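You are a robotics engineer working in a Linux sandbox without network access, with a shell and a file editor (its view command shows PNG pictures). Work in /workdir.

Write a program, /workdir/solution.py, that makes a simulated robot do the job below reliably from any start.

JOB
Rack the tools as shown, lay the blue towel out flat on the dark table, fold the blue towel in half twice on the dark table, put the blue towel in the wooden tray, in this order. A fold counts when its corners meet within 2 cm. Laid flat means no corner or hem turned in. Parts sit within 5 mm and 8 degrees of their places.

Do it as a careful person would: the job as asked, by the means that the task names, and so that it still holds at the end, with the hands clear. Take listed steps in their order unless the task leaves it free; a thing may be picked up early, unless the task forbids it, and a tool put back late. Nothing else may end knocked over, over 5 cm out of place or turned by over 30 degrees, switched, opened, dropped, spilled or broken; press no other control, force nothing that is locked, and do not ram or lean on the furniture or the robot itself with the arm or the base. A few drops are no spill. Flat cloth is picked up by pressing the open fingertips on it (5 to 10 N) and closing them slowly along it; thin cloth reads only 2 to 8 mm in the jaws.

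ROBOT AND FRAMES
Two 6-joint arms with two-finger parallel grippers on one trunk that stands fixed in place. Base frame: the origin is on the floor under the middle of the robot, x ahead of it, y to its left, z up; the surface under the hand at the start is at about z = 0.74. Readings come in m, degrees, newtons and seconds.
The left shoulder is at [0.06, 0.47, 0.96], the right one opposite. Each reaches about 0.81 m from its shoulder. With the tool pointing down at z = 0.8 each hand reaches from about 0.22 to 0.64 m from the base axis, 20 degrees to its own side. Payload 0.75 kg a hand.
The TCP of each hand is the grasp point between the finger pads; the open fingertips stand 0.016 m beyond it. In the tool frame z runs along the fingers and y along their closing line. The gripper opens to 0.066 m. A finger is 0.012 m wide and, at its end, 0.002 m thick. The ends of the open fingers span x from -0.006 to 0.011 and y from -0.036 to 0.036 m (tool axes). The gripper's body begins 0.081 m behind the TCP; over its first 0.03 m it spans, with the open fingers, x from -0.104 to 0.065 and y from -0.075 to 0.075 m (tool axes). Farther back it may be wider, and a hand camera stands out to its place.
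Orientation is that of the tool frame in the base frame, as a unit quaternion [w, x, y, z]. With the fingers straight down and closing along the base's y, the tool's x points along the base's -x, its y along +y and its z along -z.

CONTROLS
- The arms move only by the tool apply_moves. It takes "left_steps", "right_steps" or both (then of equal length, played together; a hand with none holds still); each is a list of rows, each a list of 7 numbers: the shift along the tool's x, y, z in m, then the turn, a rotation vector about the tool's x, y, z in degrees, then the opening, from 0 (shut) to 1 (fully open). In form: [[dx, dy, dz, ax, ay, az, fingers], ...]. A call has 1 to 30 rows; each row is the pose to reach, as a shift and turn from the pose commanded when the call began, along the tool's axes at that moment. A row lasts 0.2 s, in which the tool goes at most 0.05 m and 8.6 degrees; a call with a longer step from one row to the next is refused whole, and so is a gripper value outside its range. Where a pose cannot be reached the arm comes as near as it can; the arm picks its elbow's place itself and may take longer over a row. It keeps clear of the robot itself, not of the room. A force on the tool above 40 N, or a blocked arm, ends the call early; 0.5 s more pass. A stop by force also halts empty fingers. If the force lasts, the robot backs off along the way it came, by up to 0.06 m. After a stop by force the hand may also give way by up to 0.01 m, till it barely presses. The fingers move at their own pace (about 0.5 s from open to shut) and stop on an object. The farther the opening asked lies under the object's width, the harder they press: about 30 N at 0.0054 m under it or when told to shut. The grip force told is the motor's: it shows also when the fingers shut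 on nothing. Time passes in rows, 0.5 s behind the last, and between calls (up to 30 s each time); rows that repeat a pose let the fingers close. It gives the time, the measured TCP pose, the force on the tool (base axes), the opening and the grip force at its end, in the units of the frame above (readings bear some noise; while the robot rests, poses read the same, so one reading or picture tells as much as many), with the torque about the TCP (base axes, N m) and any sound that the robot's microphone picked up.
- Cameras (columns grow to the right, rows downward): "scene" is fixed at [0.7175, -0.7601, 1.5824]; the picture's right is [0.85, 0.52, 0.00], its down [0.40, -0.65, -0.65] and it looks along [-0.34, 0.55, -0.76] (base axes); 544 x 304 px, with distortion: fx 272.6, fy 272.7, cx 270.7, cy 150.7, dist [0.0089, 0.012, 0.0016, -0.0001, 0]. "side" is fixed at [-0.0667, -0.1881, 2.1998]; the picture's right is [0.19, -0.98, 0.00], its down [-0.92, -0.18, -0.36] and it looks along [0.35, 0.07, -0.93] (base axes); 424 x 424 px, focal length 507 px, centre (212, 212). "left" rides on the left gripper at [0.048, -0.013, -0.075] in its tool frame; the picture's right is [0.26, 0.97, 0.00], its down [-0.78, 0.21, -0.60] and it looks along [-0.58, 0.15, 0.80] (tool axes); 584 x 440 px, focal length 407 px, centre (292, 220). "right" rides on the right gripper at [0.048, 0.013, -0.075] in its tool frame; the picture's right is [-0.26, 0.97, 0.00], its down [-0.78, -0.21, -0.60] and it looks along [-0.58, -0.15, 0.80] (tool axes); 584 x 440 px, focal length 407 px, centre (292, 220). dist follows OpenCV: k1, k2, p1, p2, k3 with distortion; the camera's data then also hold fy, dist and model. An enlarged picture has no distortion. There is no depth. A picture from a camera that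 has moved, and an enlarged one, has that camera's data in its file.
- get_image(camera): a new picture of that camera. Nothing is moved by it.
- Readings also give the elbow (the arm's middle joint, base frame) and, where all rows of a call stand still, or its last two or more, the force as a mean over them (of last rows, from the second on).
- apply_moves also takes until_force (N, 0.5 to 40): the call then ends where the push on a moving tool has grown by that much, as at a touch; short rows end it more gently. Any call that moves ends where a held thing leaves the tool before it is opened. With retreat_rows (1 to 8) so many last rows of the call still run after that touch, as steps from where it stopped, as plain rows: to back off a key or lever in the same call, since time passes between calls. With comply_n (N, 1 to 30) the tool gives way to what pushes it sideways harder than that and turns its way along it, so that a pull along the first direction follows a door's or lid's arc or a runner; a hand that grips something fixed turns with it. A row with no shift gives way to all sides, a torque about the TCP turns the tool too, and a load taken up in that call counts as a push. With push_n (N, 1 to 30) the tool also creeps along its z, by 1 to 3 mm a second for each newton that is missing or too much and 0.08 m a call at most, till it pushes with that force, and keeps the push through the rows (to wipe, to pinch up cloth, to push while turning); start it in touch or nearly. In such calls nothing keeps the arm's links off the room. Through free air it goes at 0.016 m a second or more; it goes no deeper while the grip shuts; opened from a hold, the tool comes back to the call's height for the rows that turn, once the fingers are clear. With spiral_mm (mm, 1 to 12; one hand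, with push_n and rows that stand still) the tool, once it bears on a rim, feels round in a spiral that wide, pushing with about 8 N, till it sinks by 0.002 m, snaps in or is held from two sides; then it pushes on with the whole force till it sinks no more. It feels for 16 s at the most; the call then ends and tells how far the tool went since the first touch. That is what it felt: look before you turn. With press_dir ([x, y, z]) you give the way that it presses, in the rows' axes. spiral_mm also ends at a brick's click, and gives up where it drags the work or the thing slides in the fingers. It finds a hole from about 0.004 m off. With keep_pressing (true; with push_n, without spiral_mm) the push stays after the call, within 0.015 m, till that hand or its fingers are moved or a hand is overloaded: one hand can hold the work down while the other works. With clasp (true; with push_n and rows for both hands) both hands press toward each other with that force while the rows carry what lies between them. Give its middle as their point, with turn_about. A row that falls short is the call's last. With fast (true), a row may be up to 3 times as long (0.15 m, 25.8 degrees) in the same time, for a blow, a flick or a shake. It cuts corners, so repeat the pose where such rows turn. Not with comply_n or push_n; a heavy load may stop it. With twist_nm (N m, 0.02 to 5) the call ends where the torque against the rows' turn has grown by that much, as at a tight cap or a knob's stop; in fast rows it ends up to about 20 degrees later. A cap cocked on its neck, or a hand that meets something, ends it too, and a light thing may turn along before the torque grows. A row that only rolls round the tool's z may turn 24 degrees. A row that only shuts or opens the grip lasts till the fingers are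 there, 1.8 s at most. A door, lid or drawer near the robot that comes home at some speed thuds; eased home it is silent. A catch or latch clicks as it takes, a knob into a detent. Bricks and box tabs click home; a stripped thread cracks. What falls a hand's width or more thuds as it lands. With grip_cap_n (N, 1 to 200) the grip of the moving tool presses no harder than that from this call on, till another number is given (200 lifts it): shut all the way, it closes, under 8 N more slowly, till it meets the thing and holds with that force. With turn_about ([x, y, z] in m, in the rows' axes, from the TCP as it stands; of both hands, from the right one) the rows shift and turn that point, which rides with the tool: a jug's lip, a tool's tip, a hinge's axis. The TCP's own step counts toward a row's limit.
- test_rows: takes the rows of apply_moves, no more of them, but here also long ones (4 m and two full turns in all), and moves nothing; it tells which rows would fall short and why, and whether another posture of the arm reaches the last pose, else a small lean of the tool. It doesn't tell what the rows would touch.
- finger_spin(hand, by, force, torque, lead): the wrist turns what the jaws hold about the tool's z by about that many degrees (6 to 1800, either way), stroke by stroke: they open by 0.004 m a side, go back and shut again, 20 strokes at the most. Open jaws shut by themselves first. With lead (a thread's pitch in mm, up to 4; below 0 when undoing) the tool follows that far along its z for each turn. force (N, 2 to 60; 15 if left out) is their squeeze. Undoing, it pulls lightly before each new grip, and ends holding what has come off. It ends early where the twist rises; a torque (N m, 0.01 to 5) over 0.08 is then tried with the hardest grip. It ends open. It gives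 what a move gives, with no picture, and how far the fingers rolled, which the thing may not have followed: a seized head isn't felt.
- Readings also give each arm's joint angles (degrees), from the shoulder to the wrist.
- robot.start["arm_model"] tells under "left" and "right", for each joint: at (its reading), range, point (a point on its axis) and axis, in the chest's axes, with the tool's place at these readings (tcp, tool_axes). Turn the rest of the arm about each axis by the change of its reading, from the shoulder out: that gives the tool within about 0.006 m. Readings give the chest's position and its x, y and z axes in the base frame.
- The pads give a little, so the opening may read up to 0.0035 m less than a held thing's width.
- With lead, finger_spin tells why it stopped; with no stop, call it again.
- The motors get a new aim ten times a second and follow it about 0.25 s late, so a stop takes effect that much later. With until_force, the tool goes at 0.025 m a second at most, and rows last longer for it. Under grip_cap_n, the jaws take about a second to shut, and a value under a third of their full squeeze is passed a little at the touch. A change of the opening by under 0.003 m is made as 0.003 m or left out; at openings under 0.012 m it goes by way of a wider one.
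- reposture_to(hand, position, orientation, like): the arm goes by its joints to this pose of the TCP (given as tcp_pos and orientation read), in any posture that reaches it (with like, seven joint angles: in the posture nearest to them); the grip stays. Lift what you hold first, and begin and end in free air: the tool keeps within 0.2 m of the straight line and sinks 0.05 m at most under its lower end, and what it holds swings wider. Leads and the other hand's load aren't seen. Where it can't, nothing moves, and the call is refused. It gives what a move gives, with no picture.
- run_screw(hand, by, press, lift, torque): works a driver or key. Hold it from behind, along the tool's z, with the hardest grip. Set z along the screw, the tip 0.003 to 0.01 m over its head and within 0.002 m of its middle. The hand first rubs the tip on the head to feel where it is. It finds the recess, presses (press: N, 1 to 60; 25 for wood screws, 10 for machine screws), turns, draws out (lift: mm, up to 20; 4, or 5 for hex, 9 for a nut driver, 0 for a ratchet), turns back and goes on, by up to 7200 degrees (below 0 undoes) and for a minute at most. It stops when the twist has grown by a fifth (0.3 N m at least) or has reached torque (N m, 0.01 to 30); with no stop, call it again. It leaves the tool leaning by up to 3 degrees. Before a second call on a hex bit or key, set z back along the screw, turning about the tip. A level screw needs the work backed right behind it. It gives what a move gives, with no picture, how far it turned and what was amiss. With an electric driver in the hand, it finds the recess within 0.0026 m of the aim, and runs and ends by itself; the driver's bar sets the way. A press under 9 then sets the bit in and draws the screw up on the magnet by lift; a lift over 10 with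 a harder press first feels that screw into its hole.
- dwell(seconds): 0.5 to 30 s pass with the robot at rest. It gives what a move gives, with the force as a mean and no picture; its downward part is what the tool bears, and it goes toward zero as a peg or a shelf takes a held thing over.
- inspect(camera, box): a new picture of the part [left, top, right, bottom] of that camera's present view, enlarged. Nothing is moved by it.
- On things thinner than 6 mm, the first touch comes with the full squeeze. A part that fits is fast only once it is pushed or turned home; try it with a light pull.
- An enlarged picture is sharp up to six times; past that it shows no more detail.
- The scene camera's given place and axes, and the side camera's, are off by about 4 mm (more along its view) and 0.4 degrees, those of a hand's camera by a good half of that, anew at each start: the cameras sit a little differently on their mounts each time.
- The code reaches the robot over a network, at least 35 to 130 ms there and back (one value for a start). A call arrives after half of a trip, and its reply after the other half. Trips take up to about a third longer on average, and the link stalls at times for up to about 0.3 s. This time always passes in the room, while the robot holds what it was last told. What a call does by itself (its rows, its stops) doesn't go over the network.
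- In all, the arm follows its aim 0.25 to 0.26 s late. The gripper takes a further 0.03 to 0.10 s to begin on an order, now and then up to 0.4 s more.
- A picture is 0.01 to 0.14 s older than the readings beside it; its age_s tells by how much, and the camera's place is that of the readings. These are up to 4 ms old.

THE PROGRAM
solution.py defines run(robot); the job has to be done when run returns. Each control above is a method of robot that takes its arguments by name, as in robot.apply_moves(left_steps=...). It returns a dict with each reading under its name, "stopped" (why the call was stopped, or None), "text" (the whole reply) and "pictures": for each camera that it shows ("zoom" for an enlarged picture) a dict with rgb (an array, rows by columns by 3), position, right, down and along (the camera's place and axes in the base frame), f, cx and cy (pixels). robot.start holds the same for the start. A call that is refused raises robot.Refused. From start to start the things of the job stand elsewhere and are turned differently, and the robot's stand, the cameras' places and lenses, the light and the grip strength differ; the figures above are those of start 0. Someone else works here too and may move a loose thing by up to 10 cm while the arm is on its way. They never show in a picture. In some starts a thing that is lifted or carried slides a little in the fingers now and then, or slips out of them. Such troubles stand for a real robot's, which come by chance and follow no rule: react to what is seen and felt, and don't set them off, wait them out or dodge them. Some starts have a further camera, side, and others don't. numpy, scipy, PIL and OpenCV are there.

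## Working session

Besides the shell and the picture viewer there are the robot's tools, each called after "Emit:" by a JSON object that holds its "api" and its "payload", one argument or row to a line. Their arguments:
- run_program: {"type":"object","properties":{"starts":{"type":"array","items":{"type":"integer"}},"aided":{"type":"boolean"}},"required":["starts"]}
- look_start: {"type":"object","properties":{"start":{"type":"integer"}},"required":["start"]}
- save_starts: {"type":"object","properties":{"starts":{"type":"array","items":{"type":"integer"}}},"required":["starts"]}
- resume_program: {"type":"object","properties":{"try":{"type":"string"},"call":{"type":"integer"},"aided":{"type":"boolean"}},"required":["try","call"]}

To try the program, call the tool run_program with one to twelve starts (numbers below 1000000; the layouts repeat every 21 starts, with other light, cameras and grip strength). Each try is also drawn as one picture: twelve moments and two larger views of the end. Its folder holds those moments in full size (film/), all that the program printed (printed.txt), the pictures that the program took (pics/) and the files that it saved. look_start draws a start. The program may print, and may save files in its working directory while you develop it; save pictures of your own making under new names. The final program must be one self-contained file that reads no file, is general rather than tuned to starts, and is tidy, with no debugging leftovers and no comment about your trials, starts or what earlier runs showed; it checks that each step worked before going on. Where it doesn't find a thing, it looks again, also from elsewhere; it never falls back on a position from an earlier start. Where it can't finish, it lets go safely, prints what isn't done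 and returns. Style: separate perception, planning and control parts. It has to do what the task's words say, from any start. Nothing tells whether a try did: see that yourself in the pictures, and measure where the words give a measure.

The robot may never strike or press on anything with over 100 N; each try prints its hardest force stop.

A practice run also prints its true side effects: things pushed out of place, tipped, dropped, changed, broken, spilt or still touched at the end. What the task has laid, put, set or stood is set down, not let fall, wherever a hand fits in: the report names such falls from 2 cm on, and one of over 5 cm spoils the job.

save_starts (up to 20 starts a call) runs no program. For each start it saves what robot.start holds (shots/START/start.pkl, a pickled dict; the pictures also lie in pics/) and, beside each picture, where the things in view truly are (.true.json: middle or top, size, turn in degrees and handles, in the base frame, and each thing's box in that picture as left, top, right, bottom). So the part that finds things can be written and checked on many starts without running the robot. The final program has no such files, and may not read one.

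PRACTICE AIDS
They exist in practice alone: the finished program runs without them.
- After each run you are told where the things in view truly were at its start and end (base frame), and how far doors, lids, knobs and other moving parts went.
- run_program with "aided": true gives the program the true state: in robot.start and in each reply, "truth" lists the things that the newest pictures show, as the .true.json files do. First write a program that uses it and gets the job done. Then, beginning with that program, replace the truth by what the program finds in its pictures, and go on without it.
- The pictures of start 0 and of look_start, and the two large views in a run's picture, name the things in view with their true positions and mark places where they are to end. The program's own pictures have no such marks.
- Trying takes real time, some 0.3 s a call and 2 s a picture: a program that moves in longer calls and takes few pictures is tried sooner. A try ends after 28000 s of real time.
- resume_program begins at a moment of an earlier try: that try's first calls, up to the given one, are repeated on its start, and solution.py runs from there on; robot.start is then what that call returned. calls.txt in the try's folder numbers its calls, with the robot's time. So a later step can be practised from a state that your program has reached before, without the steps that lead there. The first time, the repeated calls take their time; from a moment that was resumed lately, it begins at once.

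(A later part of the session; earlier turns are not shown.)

```bash
cd /workdir; wc -l src/*.py exp/*.py tools/*.py tools/*.sh | cut -c1-80; cat exp/cl9.py
```

```text
   301 src/a_geometry.py
   224 src/b_views.py
   115 src/c_things.py
   190 src/d_thing_sight.py
   244 src/e_towel_sight.py
   174 src/g_planning.py
   163 src/h_towel_plan.py
    96 src/i_rack_plan.py
   272 src/m_control.py
    93 src/p_survey.py
   261 src/q_rack.py
   463 src/r_towel.py
    48 exp/base.py
    17 exp/calib.py
    21 exp/cl1.py
    13 exp/cl2.py
    13 exp/cl3.py
    19 exp/cl4.py
    10 exp/cl5.py
    10 exp/cl6.py
    14 exp/cl7.py
    12 exp/cl8.py
    11 exp/cl9.py
    34 exp/ctl.py
    54 exp/dev.py
     9 exp/dev2.py
    74 exp/dev3.py
    20 exp/e1.py
    18 exp/e2.py
     6 exp/e3.py
    19 exp/f2.py
     6 exp/f3.py
     8 exp/f4.py
     8 exp/f5.py
     7 exp/f6.py
     6 exp/f7.py
    26 exp/g1.py
    13 exp/j1.py
    29 exp/p1.py
     6 exp/r1.py
     8 exp/r2.py
    25 exp/t1.py
    11 tools/apex.py
   100 tools/ba0.py
    18 tools/cov.py
    19 tools/crop.py
     9 tools/cs.py
    53 tools/csmoke.py
    12 tools/dbg.py
    15 tools/det.py
    24 tools/dl.py
     7 tools/edit.py
    29 tools/fake.py
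    19 tools/fin.py
    37 tools/fit0.py
    14 tools/flat.py
    14 tools/free.py
    27 tools/hem.py
    14 tools/inhand.py
    25 tools/jl.py
    23 tools/kin0.py
    18 tools/laid.py
    10 tools/lay.py
    19 tools/laydraw.py
    14 tools/lf.py
    29 tools/lib.py
     8 tools/lint.py
    15 tools/loc.py
    16 tools/maps.py
    13 tools/mont.py
    17 tools/moved.py
    16 tools/opn.py
    14 tools/ov.py
    17 tools/pf.py
    21 tools/pin.py
    30 tools/pl.py
    43 tools/ref.py
    35 tools/replay.py
    30 tools/rg.py
    18 tools/sc.py
    20 tools/sh.py
    20 tools/side.py
    12 tools/sidee.py
    19 tools/sidev.py
     8 tools/smoke.py
    15 tools/sp.py
    20 tools/spots.py
    18 tools/st.py
     8 tools/sv2.py
    26 tools/sv3.py
    18 tools/top.py
    10 tools/zc.py
     8 tools/zv.py
     3 tools/build.sh
     3 tools/e.sh
     2 tools/o.sh
     3 tools/r.sh
  4226 total
TMAX=450
def main(robot):
    b,_=boot(robot);T=true_room(b,robot);W=TowelWork(b,np.array(T['blue towel']['centre'][:2]))
    if int(hashlib_key(robot))%21==14: remove(b,T,'shaker cap',np.array([.5,.52]))
    centre=plan_spot(b.planners,b.room);note('spot',centre);m=W.spread(centre)
    globals()["TMAX"]=max(robot.t+170,520);note('FLAT');v=variant()
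    VAR.update(inset=.018,tent=.015,draw=.018,over=.006,span=0.,tray=((-.16,.20),(-.08,.195),(-.01,.11),(.04,.04),(.06,.025)))
    VAR.update([{},dict(draw=.010),dict(draw=.010,tent=.025,inset=.012)][v%3]);note(VAR)
    W.fold_sheet(m,np.array([.445,centre[1]]));W.place=np.array([.38,centre[1]]);m=W.map_towel();note('FOLD1',spread_of(robot))
    c=plan_packet(b.planners,b.room);W.fold_strip(m,c);W.place=c-[.10,0];m=W.map_towel();note('FOLD2',spread_of(robot))
    t=tray_of(T);W.into_tray(m,t);W.place=t.centre;W.map_towel(['right']);note('TRAY',spread_of(robot))
```

```bash
cd /workdir; cat src/r_towel.py
```

```text
# ======================================================================================
# Control: the towel
# ======================================================================================

TOWEL_SEARCH = np.array([(0.42, -0.10), (0.62, -0.35), (0.40, -0.45), (0.62, 0.0), (0.42, 0.25), (0.65, -0.60)])


class TowelWork:
    """Spreads, folds and puts away the towel."""

    def __init__(self, body, place):
        self.body, self.arms, self.planners, self.room = body, body.arms, body.planners, body.room
        self.place = place
        self.inner = {}
        self.misses = []

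    def holds(self, hand):
        return self.arms[hand].grip == 0 and self.arms[hand].width > 0.001

    def park(self, *hands):
        goals = {}
        for hand in hands:
            model, place = self.body.models[hand], np.array([0.36, SIDE[hand] * 0.34, 1.06])
            goals[hand] = model.inverse(Pose(place, attitude(model.heading(place), 10.0)))
        self.body.travel({hand: goal for hand, goal in goals.items() if np.abs(goal - self.arms[hand].command).max() > 1.0})

    def view_from_above(self, hand, place, distance, avoid=()):
        spot = at_height(place, TABLE_Z)
        goal = self.planners[hand].viewpoint(spot, distance, 10.0, avoid=avoid)
        if goal is None:
            return None
        self.body.travel({hand: goal}, hold=2, grips={hand: MAX_OPENING})
        return self.body.look(hand)

    def view_of_place(self, target, hands, views):
        """A view from above by the nearer hand, but rather by one that has taken few of these views."""
        hand = min(hands, key=lambda h: length(target - self.body.models[h].shoulder[:2]) + 0.1 * sum(v.model.hand == h for v in views))
        if OTHER[hand] in hands and length(self.arms[OTHER[hand]].pose.p[:2] - target) < 0.25:
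            self.park(OTHER[hand])
        return self.view_from_above(hand, target, 0.40, [view.pose.p for view in views])

    def views_round(self, place, hands):
        """Views of the table either side of this place, by both hands at once; else one view by the nearer hand."""
        goals = {}
        for hand in hands:
            spot = at_height(place + [0.03, 0.105 * SIDE[hand]], TABLE_Z)
            if length((spot - self.body.models[hand].shoulder)[:2]) < 0.68:
                goal = self.planners[hand].viewpoint(spot, 0.42, 10.0, 0.0, other=goals.get(OTHER[hand], False))
                goals.update({} if goal is None else {hand: goal})
        if len(goals) < 2:
            return list(filter(None, [self.view_of_place(place, hands, [])]))
        self.body.travel(goals, hold=2, grips=dict.fromkeys(goals, MAX_OPENING))
        return [self.body.look(hand) for hand in goals]

    def map_towel(self, hands=HANDS, least=2):
        """Look at the towel from above till its whole outline is seen; if it is not at its last place, search the table."""
        for place in [self.place, *TOWEL_SEARCH]:
            towel = TowelMap(self.views_round(place, hands))
            if towel.found:
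                break
        else:
            raise Trouble("the towel is not found")
        while len(towel.views) < 5:
            unseen = towel.unseen_rim()
            if len(unseen) < 10 and len(towel.views) >= least:
                break
            target = towel.centre if len(unseen) < 10 else (towel.centre + unseen[np.argmax(length(unseen - towel.centre))]) / 2
            view = self.view_of_place(target, hands, towel.views)
            better = view and TowelMap(towel.views + [view])
            if not (better and better.found):
                break
            towel = better
        self.place = towel.centre
        note('MAP', len(towel.views), 'share %.3f misfit %.4f un %.2f' % (towel.share(), towel.misfit(towel.rectangle().size), towel.unevenness()), towel.rectangle().size, [round(c.flaw, 1) for c in towel.corners()], corners_now(self, False))  #DEV
        return towel

    def work_fingers(self, hands, openings, force, inward, **how):
        """Take the pressing fingers through these openings while the hands go so far toward their inner fingers."""
        first = self.arms[next(iter(hands))].grip
        t = (openings - first) / (openings[-1] - first + 1e-9)
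        quiver = np.outer(np.arange(len(t)) % 2, np.eye(6)[5]) * 0.6 * (inward == 0)
        rows = {hand: resampled(self.arms[hand].model.straight(self.arms[hand].command, self.aim_inward(hand, inward)), t) + quiver for hand in hands}
        self.body.play(rows, dict.fromkeys(hands, openings), **self.body.pushing(hands, force), **how)

    def inward(self, hand):
        return self.inner[hand] * unit(self.arms[hand].aim.R[:2, 1])

    def aim_inward(self, hand, distance):
        return Pose(self.arms[hand].aim.p + at_height(distance * self.inward(hand), 0.0), self.arms[hand].aim.R)

    def touch_down(self, targets, force, **how):
        """From just above the targets, press the fingertips on the cloth."""
        for height in (0.01, -0.001):
            self.body.settle({hand: raised(t, height) for hand, t in targets.items()})
        self.body.press(targets, force, 4, **how)

    def close_on_cloth(self, targets, force, anchored, opening=PINCH_OPENING):
        """From just above the targets: press the open fingertips on the cloth and close them slowly along it."""
        self.touch_down(targets, force)
        for hand in targets: show(self.body, hand, 'pressed %s' % (self.arms[hand].pose.p - targets[hand].p))  #DEV
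        if opening != PINCH_OPENING: self.body.look('right')  #DEV
        self.work_fingers(targets, np.append(np.linspace(opening, 0.0, 9)[1:], [0.0] * 3), force, anchored * opening / 2, grip_cap_n=CLOTH_SQUEEZE)
        for cap in (0.8 * CLOTH_SQUEEZE, CLOTH_SQUEEZE):
            weak = [hand for hand in targets if self.holds(hand) and self.arms[hand].squeeze < 0.5 * CLOTH_SQUEEZE]
            if weak:
                self.body.set_grips(dict.fromkeys(weak, 0.0), grip_cap_n=cap)
        note('pinched', *['%s %.1f/%.0f' % (h, self.arms[h].width * 1e3, self.arms[h].squeeze) for h in targets])  #DEV

    def hover(self, pinches, opening=PINCH_OPENING):
        """Bring the open hands over their pinches; returns the tool poses on the cloth."""
        if pinches is None:
            note('no pinch plan')  #DEV
            raise Slip
        targets = {hand: self.body.models[hand].forward(pinch.posture) for hand, pinch in pinches.items()}
        self.inner.update({hand: pinch.inner for hand, pinch in pinches.items()})
        close = len(targets) == 2 and length(targets["left"].p - targets["right"].p) < 0.2
        for back, aside, height in [(0.02, 0.08, 0.09)] * bool(close) + [(0.0, 0.0, 0.06)]:
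            self.body.travel({hand: self.body.models[hand].inverse(Pose(t.p + [-back, aside * SIDE[hand], height], t.R)) for hand, t in targets.items()},
                             hold=1, grips=dict.fromkeys(pinches, opening), gap=0.02)
        return targets

    def pinch(self, targets, anchored=False):
        """Pinch the cloth below the hands; a hand that gets none of it tries again, with more weight on one finger."""
        self.body.settle({hand: raised(t, 0.028) for hand, t in targets.items()})
        for force, lean in ((8.0, 0.0), (10.0, 1.0), (10.0, -1.0)):
            self.close_on_cloth({hand: Pose(t.p, t.R @ turn(0, lean)) for hand, t in targets.items()}, force, anchored)
            for hand in targets: self.body.look(hand)  #DEV
            targets = {hand: t for hand, t in targets.items() if not self.holds(hand)}
            if not targets:
                return
            self.open_on_cloth(targets, anchored * PINCH_OPENING / 2)
            self.body.lift(targets, 0.04)
        self.misses += [t.p[:2] for t in targets.values()]
        raise Slip

    def plan(self, places, **how):
        busy = any(self.holds(hand) or self.arms[hand].fingertip[2] < TABLE_Z + 0.03 for hand in HANDS if hand not in places)
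        return plan_pinches(self.planners, places, other=None if busy else False, **how)

    def pinch_tip(self, hand, tip, later_turn=0.0):
        self.pinch(self.hover(self.plan({hand: (tip.place + TIP_DEPTH * tip.inward, tip.inward, 0.0, later_turn)})))

    def lower(self, hands, height, shift=np.zeros(2), floor=CLOTH_Z):
        """Bring the fingertips down to this height over the floor."""
        self.body.settle({hand: tool_at(at_height(self.arms[hand].fingertip[:2] + shift, floor + height), self.arms[hand].pose.R) for hand in hands})

    def open_on_cloth(self, hands, outward):
        """Opened while they press and go so far outward, the fingers pull their pleat smooth again."""
        self.work_fingers(hands, np.append(np.linspace(0.012, PINCH_OPENING, 7), PINCH_OPENING), 5.0, -outward, grip_cap_n=NO_CAP)

    def let_go(self, hands):
        """Open the fingers and draw them up."""
        self.body.set_grips(dict.fromkeys(hands, 0.025), grip_cap_n=NO_CAP)
        self.body.lift(hands, 0.09)

    def yaws(self, turned=0.0):
        return {hand: yaw_of(arm.aim.R) + turned for hand, arm in self.arms.items()}

    def carry(self, middle, z, apart, yaws, speed=0.15, hold=0, upright=False):
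        """Bring the hands either side of the middle, so far apart from right to left."""
        places = {hand: at_height(middle + SIDE[hand] * apart / 2, z) for hand in yaws}
        starts = {hand: self.arms[hand].command for hand in yaws}
        goals = plan_holds(self.planners, places, yaws, starts, upright)
        self.body.follow(carrying_paths(self.planners, starts, goals), speed, hold)
        if not all(self.holds(hand) for hand in goals):
            note('LOST')  #DEV
            raise Slip

    def holding(self):
        return [hand for hand in HANDS if self.holds(hand)]

    def grips(self):
        """The middle between the fingertips that hold the cloth, and the way from the right one to the left."""
        tips = np.array([self.arms[hand].fingertip[:2] for hand in self.holding()])
        return tips.mean(0), tips[0] - tips[-1]

    def hoist(self, drop, longest=0.0, turned=None, upright=False):
        """Lift the cloth till it hangs free, and draw it taut between the hands, to this span at the most."""
        yaws, (middle, apart) = {hand: self.yaws()[hand] for hand in self.holding()}, self.grips()
        for height, speed in ((0.05, 0.1), (drop + 0.09, 0.18)):
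            self.carry(middle, CLOTH_Z + height, apart, yaws, speed, upright=upright)
        span, gain = length(apart), np.inf
        while span < longest - 0.008 and gain > 0.016:
            self.carry(middle, CLOTH_Z + drop + 0.09, unit(apart) * min(span + 0.03, longest), yaws, hold=1)
            gain = length(self.grips()[1]) - span
            span += gain
            note('stretch', span, gain, longest)  #DEV
        turned = wrap(90.0 - bearing(apart)) if turned is None else turned
        return Hang({hand: yaw + turned for hand, yaw in yaws.items()}, span * direction(bearing(apart) + turned), drop, upright)

    def bring(self, hang, middle, height, speed=0.12, hold=0, upright=False):
        """Bring the hands either side of this place, at this height over the table."""
        self.carry(np.asarray(middle), CLOTH_Z + height, hang.apart, hang.yaws, speed, hold, upright or hang.upright)

    def sway(self, hang, middle):
        """Swing the cloth to and fro, so that what lies on top of it falls down."""
        self.bring(hang, middle, hang.drop + 0.09, 0.15)
        swing = 0.035 * np.append(np.tile([1.0, 0.0, -1.0, 0.0], 3), [0.0] * 3)
        aims = {hand: self.arms[hand].aim for hand in hang.yaws}
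        self.body.play({hand: self.body.models[hand].inverse(Pose(aim.p + np.outer(swing, [1.0, 0.0, 0.0]), aim.R)) for hand, aim in aims.items()})

    def lay_forward(self, hang, end, back=0.0):
        """Let the cloth down before the table, so much farther back, and draw it over the edge till the hands are at the end."""
        start, height = np.array([BEFORE_TABLE - back, end[1]]), min(hang.drop - 0.05, end[0] - BEFORE_TABLE - 0.11)
        self.bring(hang, start + 2.0 * back * AHEAD, hang.drop + 0.08, 0.15, hold=3)
        note('hung', corners_now(self))  #DEV
        if back:
            self.bring(hang, start, hang.drop + 0.03, hold=1)
        self.bring(hang, start, height)
        note('dipped', corners_now(self))  #DEV
        self.bring(hang, end - (height + 0.025) * AHEAD, height)
        self.bring(hang, end - 0.02 * AHEAD, 0.025, 0.10, upright=True)
        self.lower(hang.yaws, 0.007, 0.02 * AHEAD)
        note('down', corners_now(self), [(self.arms[h].fingertip[:2] * 1e3).round() for h in hang.yaws])  #DEV
        self.let_go(hang.yaws)

    def pin(self, corners, onward):
        """Press the fingertips on the cloth inside these far corners, from where the hands can go on by that shift."""
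        places = {hand: (corner - [0.02, 0.035 * SIDE[hand]], LEFTWARD, 0.0, 0.0, 45.0, False, onward) for hand, corner in corners.items()}
        targets = self.hover(self.plan(places), 0.02)
        self.body.settle({hand: raised(t, 0.028) for hand, t in targets.items()})
        self.touch_down(targets, 6.0, keep_pressing=True)

    def drag(self, corners, centre):
        """Slide the pinned far corners to where they belong, and lift the hands."""
        aside = np.clip(centre[1] - (corners["left"][1] + corners["right"][1]) / 2, -0.03, 0.03)
        shifts = {hand: (np.clip(centre[0] + TOWEL_SHORT / 2 - corners[hand][0], 0.02, 0.14), aside + 0.004 * SIDE[hand]) for hand in HANDS}
        self.body.shift({hand: shifted(arm.aim, shifts[hand]) for hand, arm in self.arms.items()}, 0.05, 1, push_n=6.0)
        note('pulled', shifts, corners_now(self))  #DEV
        self.body.lift(HANDS, 0.09)

    def pull_in(self, towel, centre):
        """Drag the towel that hangs over the table's edge onto the table."""
        corners = {hand: towel.outer_corner([1.0, SIDE[hand]]) for hand in HANDS}
        self.pin(corners, (centre[0] + TOWEL_SHORT / 2 - min(corner[0] for corner in corners.values())) * AHEAD)
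        self.drag(corners, centre)

    def lay_backward(self, hang, centre):
        """Draw the cloth down toward the robot till the held hem hangs over the table's edge, and drag it back by its far corners.

        One hand at a time changes over, so that the towel cannot slide off.
        """
        start, free = plan_run(self.planners, self.room, centre[1]), hang.drop + 0.018
        end = TABLE_FRONT - (0.015 if start > 0.515 else 0.035)
        self.bring(hang, (start, centre[1]), free + 0.035, 0.15, hold=3)
        note('hung', start, corners_now(self))  #DEV
        for x, height in ((start - 0.005, free + 0.012), (start - 0.075, free - 0.012), (start - 0.13, free - 0.05), (end + 0.02, 0.035), (end, 0.02)):
            self.bring(hang, (x, centre[1]), height)
        note('edge', corners_now(self), [(self.arms[h].fingertip * 1e3).round() for h in hang.yaws])  #DEV
        corners = {}
        for hand in HANDS:
            self.let_go([hand])
            view = self.view_from_above(hand, np.array([end + free - 0.03, centre[1] + SIDE[hand] * 0.15]), 0.30)
            towel = view and TowelMap([view])
            if not (towel and towel.found and towel.outline[:, 0].max() > TABLE_FRONT + 0.12):
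                raise Slip
            corners[hand] = towel.outer_corner([1.0, SIDE[hand]])
            note('far', hand, corners[hand], corners_now(self, False))  #DEV
            self.pin({hand: corners[hand]}, (centre[0] + TOWEL_SHORT / 2 - end - free) * AHEAD)
        self.drag(corners, centre)

    def set_down(self, centre):
        """Put on the table whatever the hands still hold, and open them."""
        idle = [hand for hand in HANDS if not self.holds(hand)]
        for hand in idle:
            if self.arms[hand].grip == 0 or self.arms[hand].fingertip[2] < TABLE_Z + 0.03:
                self.let_go([hand])
        for hand in sorted(HANDS, key=lambda hand: -self.arms[hand].fingertip[0]):
            arm = self.arms[hand]
            if self.holding() == [hand] and (arm.fingertip[2] > TABLE_Z + 0.08 or arm.fingertip[0] < TABLE_FRONT + 0.03):
                self.park(OTHER[hand])
                with suppress(Slip):
                    for z in (max(arm.fingertip[2], TABLE_Z + 0.40), TABLE_Z + 0.04):
                        self.carry(centre + [0.03, 0.05 * SIDE[hand]], z, np.zeros(2), {hand: self.yaws()[hand]})
            if arm.grip == 0:
                self.let_go([hand])

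    def pick_heap(self, towel):
        """Pinch an outer tip of the heap with the right hand, a true corner if one shows."""
        rim = towel.outline[::6]
        share, inward, _ = towel.around(rim)
        places = rim + TIP_DEPTH * inward
        cost = 12.0 * share + sum(2.0 * (length(places - miss) < 0.04) for miss in self.misses)
        cost -= sum(1.5 * (length(rim - corner.place) < 0.008) for corner in towel.corners() if corner.flaw < 1.0)
        found = self.plan({"right": (places, inward, cost)})
        if found is None:
            raise Trouble("the towel is out of reach")
        self.park("left")
        self.pinch(self.hover(found))

    def hang_and_draw(self, tip, way):
        """Let the towel hang from the right hand, then draw it over the table's edge so that its lowest tip trails."""
        arm, none = self.arms["right"], np.zeros(2)
        shoulder, here = arm.model.shoulder[:2], arm.fingertip[:2]
        entry = tip - way * (tip[0] - BEFORE_TABLE) / way[0]
        self.carry(shoulder + unit(here - shoulder) * min(length(here - shoulder), 0.58), 1.20, none, {"right": self.yaws()["right"]}, 0.2)
        for place, z in ((entry, 1.19), (entry, 1.04), (tip + 0.06 * way, 1.04), (tip + 0.38 * way, 0.775)):
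            self.carry(place, z, none, {"right": bearing(way) + 90.0 * np.sign(self.inner["right"])}, 0.18)
        self.lower(["right"], 0.006, 0.015 * way)

    def trailing_corner(self, target, way):
        """The far end of the towel that the right hand has drawn out, as the left hand's camera shows it."""
        views = []
        for _ in range(3):
            views.append(self.view_from_above("left", target, 0.30, [v.pose.p for v in views]))
            if views[-1] is None:
                break
            towel = TowelMap(views)
            if not towel.found:
                target = target + 0.08 * way
                continue
            target = towel.outline[np.argmax(length(towel.outline - self.arms["right"].fingertip[:2]))]
            tip = towel.tip_near(target, 0.02)
            if tip is not None:
                return towel.corner(tip)
        raise Slip

    def hold_two_points(self, towel):
        """Draw the towel out by tip after tip till it trails by its diagonal, and take the far end with the left hand."""
        tip, way = plan_lane(self.planners, self.room)
        self.pick_heap(towel)
        for least in (0.36, 0.35, 0.30, 0.28):
            self.hang_and_draw(tip, way)
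            corner = self.trailing_corner(tip + 0.03 * way, way)
            reach = length(corner.place - self.arms["right"].fingertip[:2])
            note('tip', corner, reach, corners(self.body.robot))  #DEV
            if reach > least:
                self.pinch_tip("left", corner, wrap(-90.0 - bearing(way)))
                return
            self.let_go(["right"])
            self.park("left")
            self.pinch_tip("right", corner)
        raise Slip

    def lay_doubled(self, towel, centre):
        """Lay the towel from the ends of a diagonal, so that its other corners lie open."""
        self.hold_two_points(towel)
        hang = self.hoist(0.21, TOWEL_DIAGONAL - 2 * TIP_DEPTH - PINCH_OPENING + 0.015)
        self.sway(hang, centre - 0.06 * AHEAD)
        self.lay_forward(hang, centre + 0.10 * AHEAD, 0.01)

    def lay_by_hem(self, towel, centre):
        """Take the best open long edge by its ends, and lay the towel down from it.

        Returns False if no such edge is within reach.
        """
        hems = [hem for hem in towel.hems_from_corners() + towel.hems_on_outline() if hem.length > 0.25]
        note('hems', [(h.length, [(e.place, e.flaw) for e in h.ends]) for h in hems])  #DEV
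        for hem in sorted(hems, key=lambda h: sum(0.02 * max(end.flaw, 1.0) + 0.01 * end.place[0] for end in h.ends) - min(h.length, TOWEL_LONG - 0.015)):
            ends = dict(zip(HANDS, sorted(hem.ends, key=lambda end: -end.place[1])))
            apart = ends["left"].place - ends["right"].place
            found = self.plan({hand: (*grip_at(end), 0.0, wrap(90.0 - bearing(apart))) for hand, end in ends.items()}, slack=15.0, anchored=True)
            if found is None:
                continue
            self.pinch(self.hover(found), anchored=True)
            drop = np.hypot(TOWEL_SHORT - HEM_INSET - PINCH_OPENING / 2, max(TOWEL_LONG - hem.length - 0.03, 0.0))
            hang = self.hoist(drop, length(self.grips()[1]) + max(TOWEL_LONG - length(apart), 0.0))
            self.lay_backward(hang, centre)
            return True
        return False

    def spread(self, centre):
        """Work the towel till it lies flat, and return its map."""
        best, stalls, pulls, allowed = 0.0, 0, 0, 1.0
        for _ in range(30):
            towel = self.map_towel()
            if towel.unevenness() < allowed:
                return towel
            share = towel.share()
            allowed += 0.05 * (share > 0.94)
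            pulls = pulls + 1 if share > 0.32 and towel.outline[:, 0].min() < TABLE_FRONT + 0.003 and not pulls else 0
            with suppress(Slip):
                if pulls:
                    self.pull_in(towel, centre)
                else:
                    best, stalls = max(best, share), 0 if share > min(best + 0.03, 0.92) else stalls + 1
                    if not (share > 0.27 and stalls < 2 and self.lay_by_hem(towel, centre)):
                        best, stalls = 0.0, 0
                        self.lay_doubled(towel, centre)
            self.set_down(centre)
            self.place = centre
        raise Trouble("the towel does not come to lie flat")

    def fold_sheet(self, towel, fold):
        """Lift the flat towel by the ends of its middle stripe, and lay it with its halves on each other."""
        box = towel.rectangle()
        along, way = box.axes[0] * np.sign(box.axes[0][1]), box.axes[1]
        places = {hand: towel.middle_line(box.centre + SIDE[hand] * (box.size[0] / 2 - 0.025) * along, way) for hand in HANDS}
        targets = self.hover(self.plan({hand: (place, way) for hand, place in places.items()}, slack=0.0))
        bias = towel.middle_from_stripe(way) - TOP_SHORTER[0] * np.sign(way[0])
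        for hand, target in targets.items():
            step = way_to_stripe([self.body.look(hand)], (target.p + target.R @ FINGERTIP)[:2], way)
            note('stripe', hand, step, bias)  #DEV
            if step is not None:
                targets[hand] = Pose(target.p + at_height((step + bias) * way, 0.0), target.R)
        self.pinch(targets)
        self.lay_forward(self.hoist((TOWEL_SHORT - PINCH_OPENING) / 2), fold - PINCH_OPENING / 2 * AHEAD)

    def fold_strip(self, towel, fold):
        """Lift the strip by both ends of its middle line, and lay it with its halves on each other.

        Only a pinch at the closed side gets both layers. It raises a ridge across the strip, which the other hand then takes.
        """
        box = towel.rectangle()
        way, outward = box.axes[0], box.axes[1] * np.sign(box.axes[1][0])
        inside = [towel.middle_line(box.centre + side * (box.size[1] / 2 - 0.03) * outward, way) for side in (1.0, -1.0)]
        closed, opened = towel.edge_from(inside[0], outward), towel.edge_from(inside[1], -outward)
        draw = RIDGE_DRAW * outward
        far, found = plan_ridge(self.planners, closed - FOLD_INSET * outward + draw, opened + OPEN_INSET * outward + draw)
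        targets, near = self.hover(found), OTHER[far]
        step = TowelMap([self.body.look(far)], CLOTH_Z + 0.002).edge_from(inside[0], outward) - closed
        note('edge', far, closed, opened, step, [round(np.degrees(np.arccos(-t.R[2, 2]))) for t in targets.values()], [round(yaw_of(t.R)) for t in targets.values()])  #DEV
        aside = TOP_SHORTER[1] * SIDE[far] * across(outward)
        targets = {far: shifted(targets[far], aside + step * (length(step) < 0.008)), near: shifted(targets[near], aside)}
        self.body.settle({far: shifted(targets[far], -draw, 0.035), near: raised(targets[near], 0.028)})
        self.touch_down({near: targets[near]}, 6.0)
        surface = Pose(at_height(targets[near].p, self.arms[near].pose.p[2]), targets[near].R)
        note('surface', (surface.p - targets[near].p)[2])  #DEV
        self.body.lift([near], 0.03)
        self.pinch({far: shifted(targets[far], -draw)})
        note('gathered', corners(self.body.robot), spread_of(self.body.robot))  #DEV
        self.body.steer(far, raised(targets[far], VAR['tent']), 0.04)
        self.body.steer(near, raised(surface, 0.02))
        self.body.look(near)  #DEV
        note('tent', corners(self.body.robot), spread_of(self.body.robot))  #DEV
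        self.body.steer(near, raised(surface, VAR['over']))
        miss(self.body, near, raised(surface, VAR['over']))  #DEV
        self.body.set_grips({near: 0.0}, 6, grip_cap_n=CLOTH_SQUEEZE)
        self.body.look(near)  #DEV
        note('gathered', self.arms[near].width, self.arms[near].squeeze, self.grips(), corners(self.body.robot), spread_of(self.body.robot))  #DEV
        if len(self.holding()) < 2:
            raise Slip
        self.lay_forward(self.hoist((TOWEL_LONG - PINCH_OPENING) / 2, upright=True), fold - PINCH_OPENING / 2 * AHEAD)

    def take_packet(self, towel):
        """Pinch the middle of the second fold, with one finger on top and the other beside it. Returns the way out through it."""
        box = towel.rectangle()
        outward = box.axes[0] * np.sign(box.axes[0][0])
        inside = towel.middle_line(box.centre + (box.size[0] / 2 - 0.03) * outward, across(outward))
        edge = towel.edge_from(inside, outward)
        self.park("left")
        target = self.hover(self.plan({"right": (edge - (PACKET_DEPTH - PACKET_OPENING / 2) * outward, -outward)}, slack=0.0, anchored=True), PACKET_OPENING)["right"]
        step = TowelMap([self.body.look("right")], CLOTH_Z + 0.004).edge_from(inside, outward) - edge
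        note('edge', edge, step)  #DEV
        target = tool_at(target.p + target.R @ FINGERTIP + at_height(step * (length(step) < 0.012), 0.002), target.R @ turn(0, -self.inner["right"] * 4.5))
        self.body.settle({"right": raised(target, 0.028)})
        self.close_on_cloth({"right": target}, 8.0, True, PACKET_OPENING)
        self.body.look("right")  #DEV
        note('gathered', corners(self.body.robot), spread_of(self.body.robot))  #DEV
        return outward

    def into_tray(self, towel, tray):
        """Take the folded towel by its fold and draw it over the rim into the tray."""
        outward, way = self.take_packet(towel), -tray.axes[0] * np.sign(tray.axes[0][1])
        hang = self.hoist(TOWEL_LONG / 2 - 0.01, turned=wrap(bearing(way) - bearing(outward)), upright=True)
        self.bring(hang, tray.centre - 0.17 * way, hang.drop + 0.07, 0.15, hold=3)
        for along, height in VAR['tray']:
            note('tray', corners_now(self), spread_of(self.body.robot))  #DEV
            self.bring(hang, tray.centre + along * way, height, 0.10)
        self.lower(["right"], 0.008, 0.008 * way, TABLE_Z + 0.008)
        note('tray', corners_now(self), spread_of(self.body.robot))  #DEV
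        self.let_go(["right"])
```

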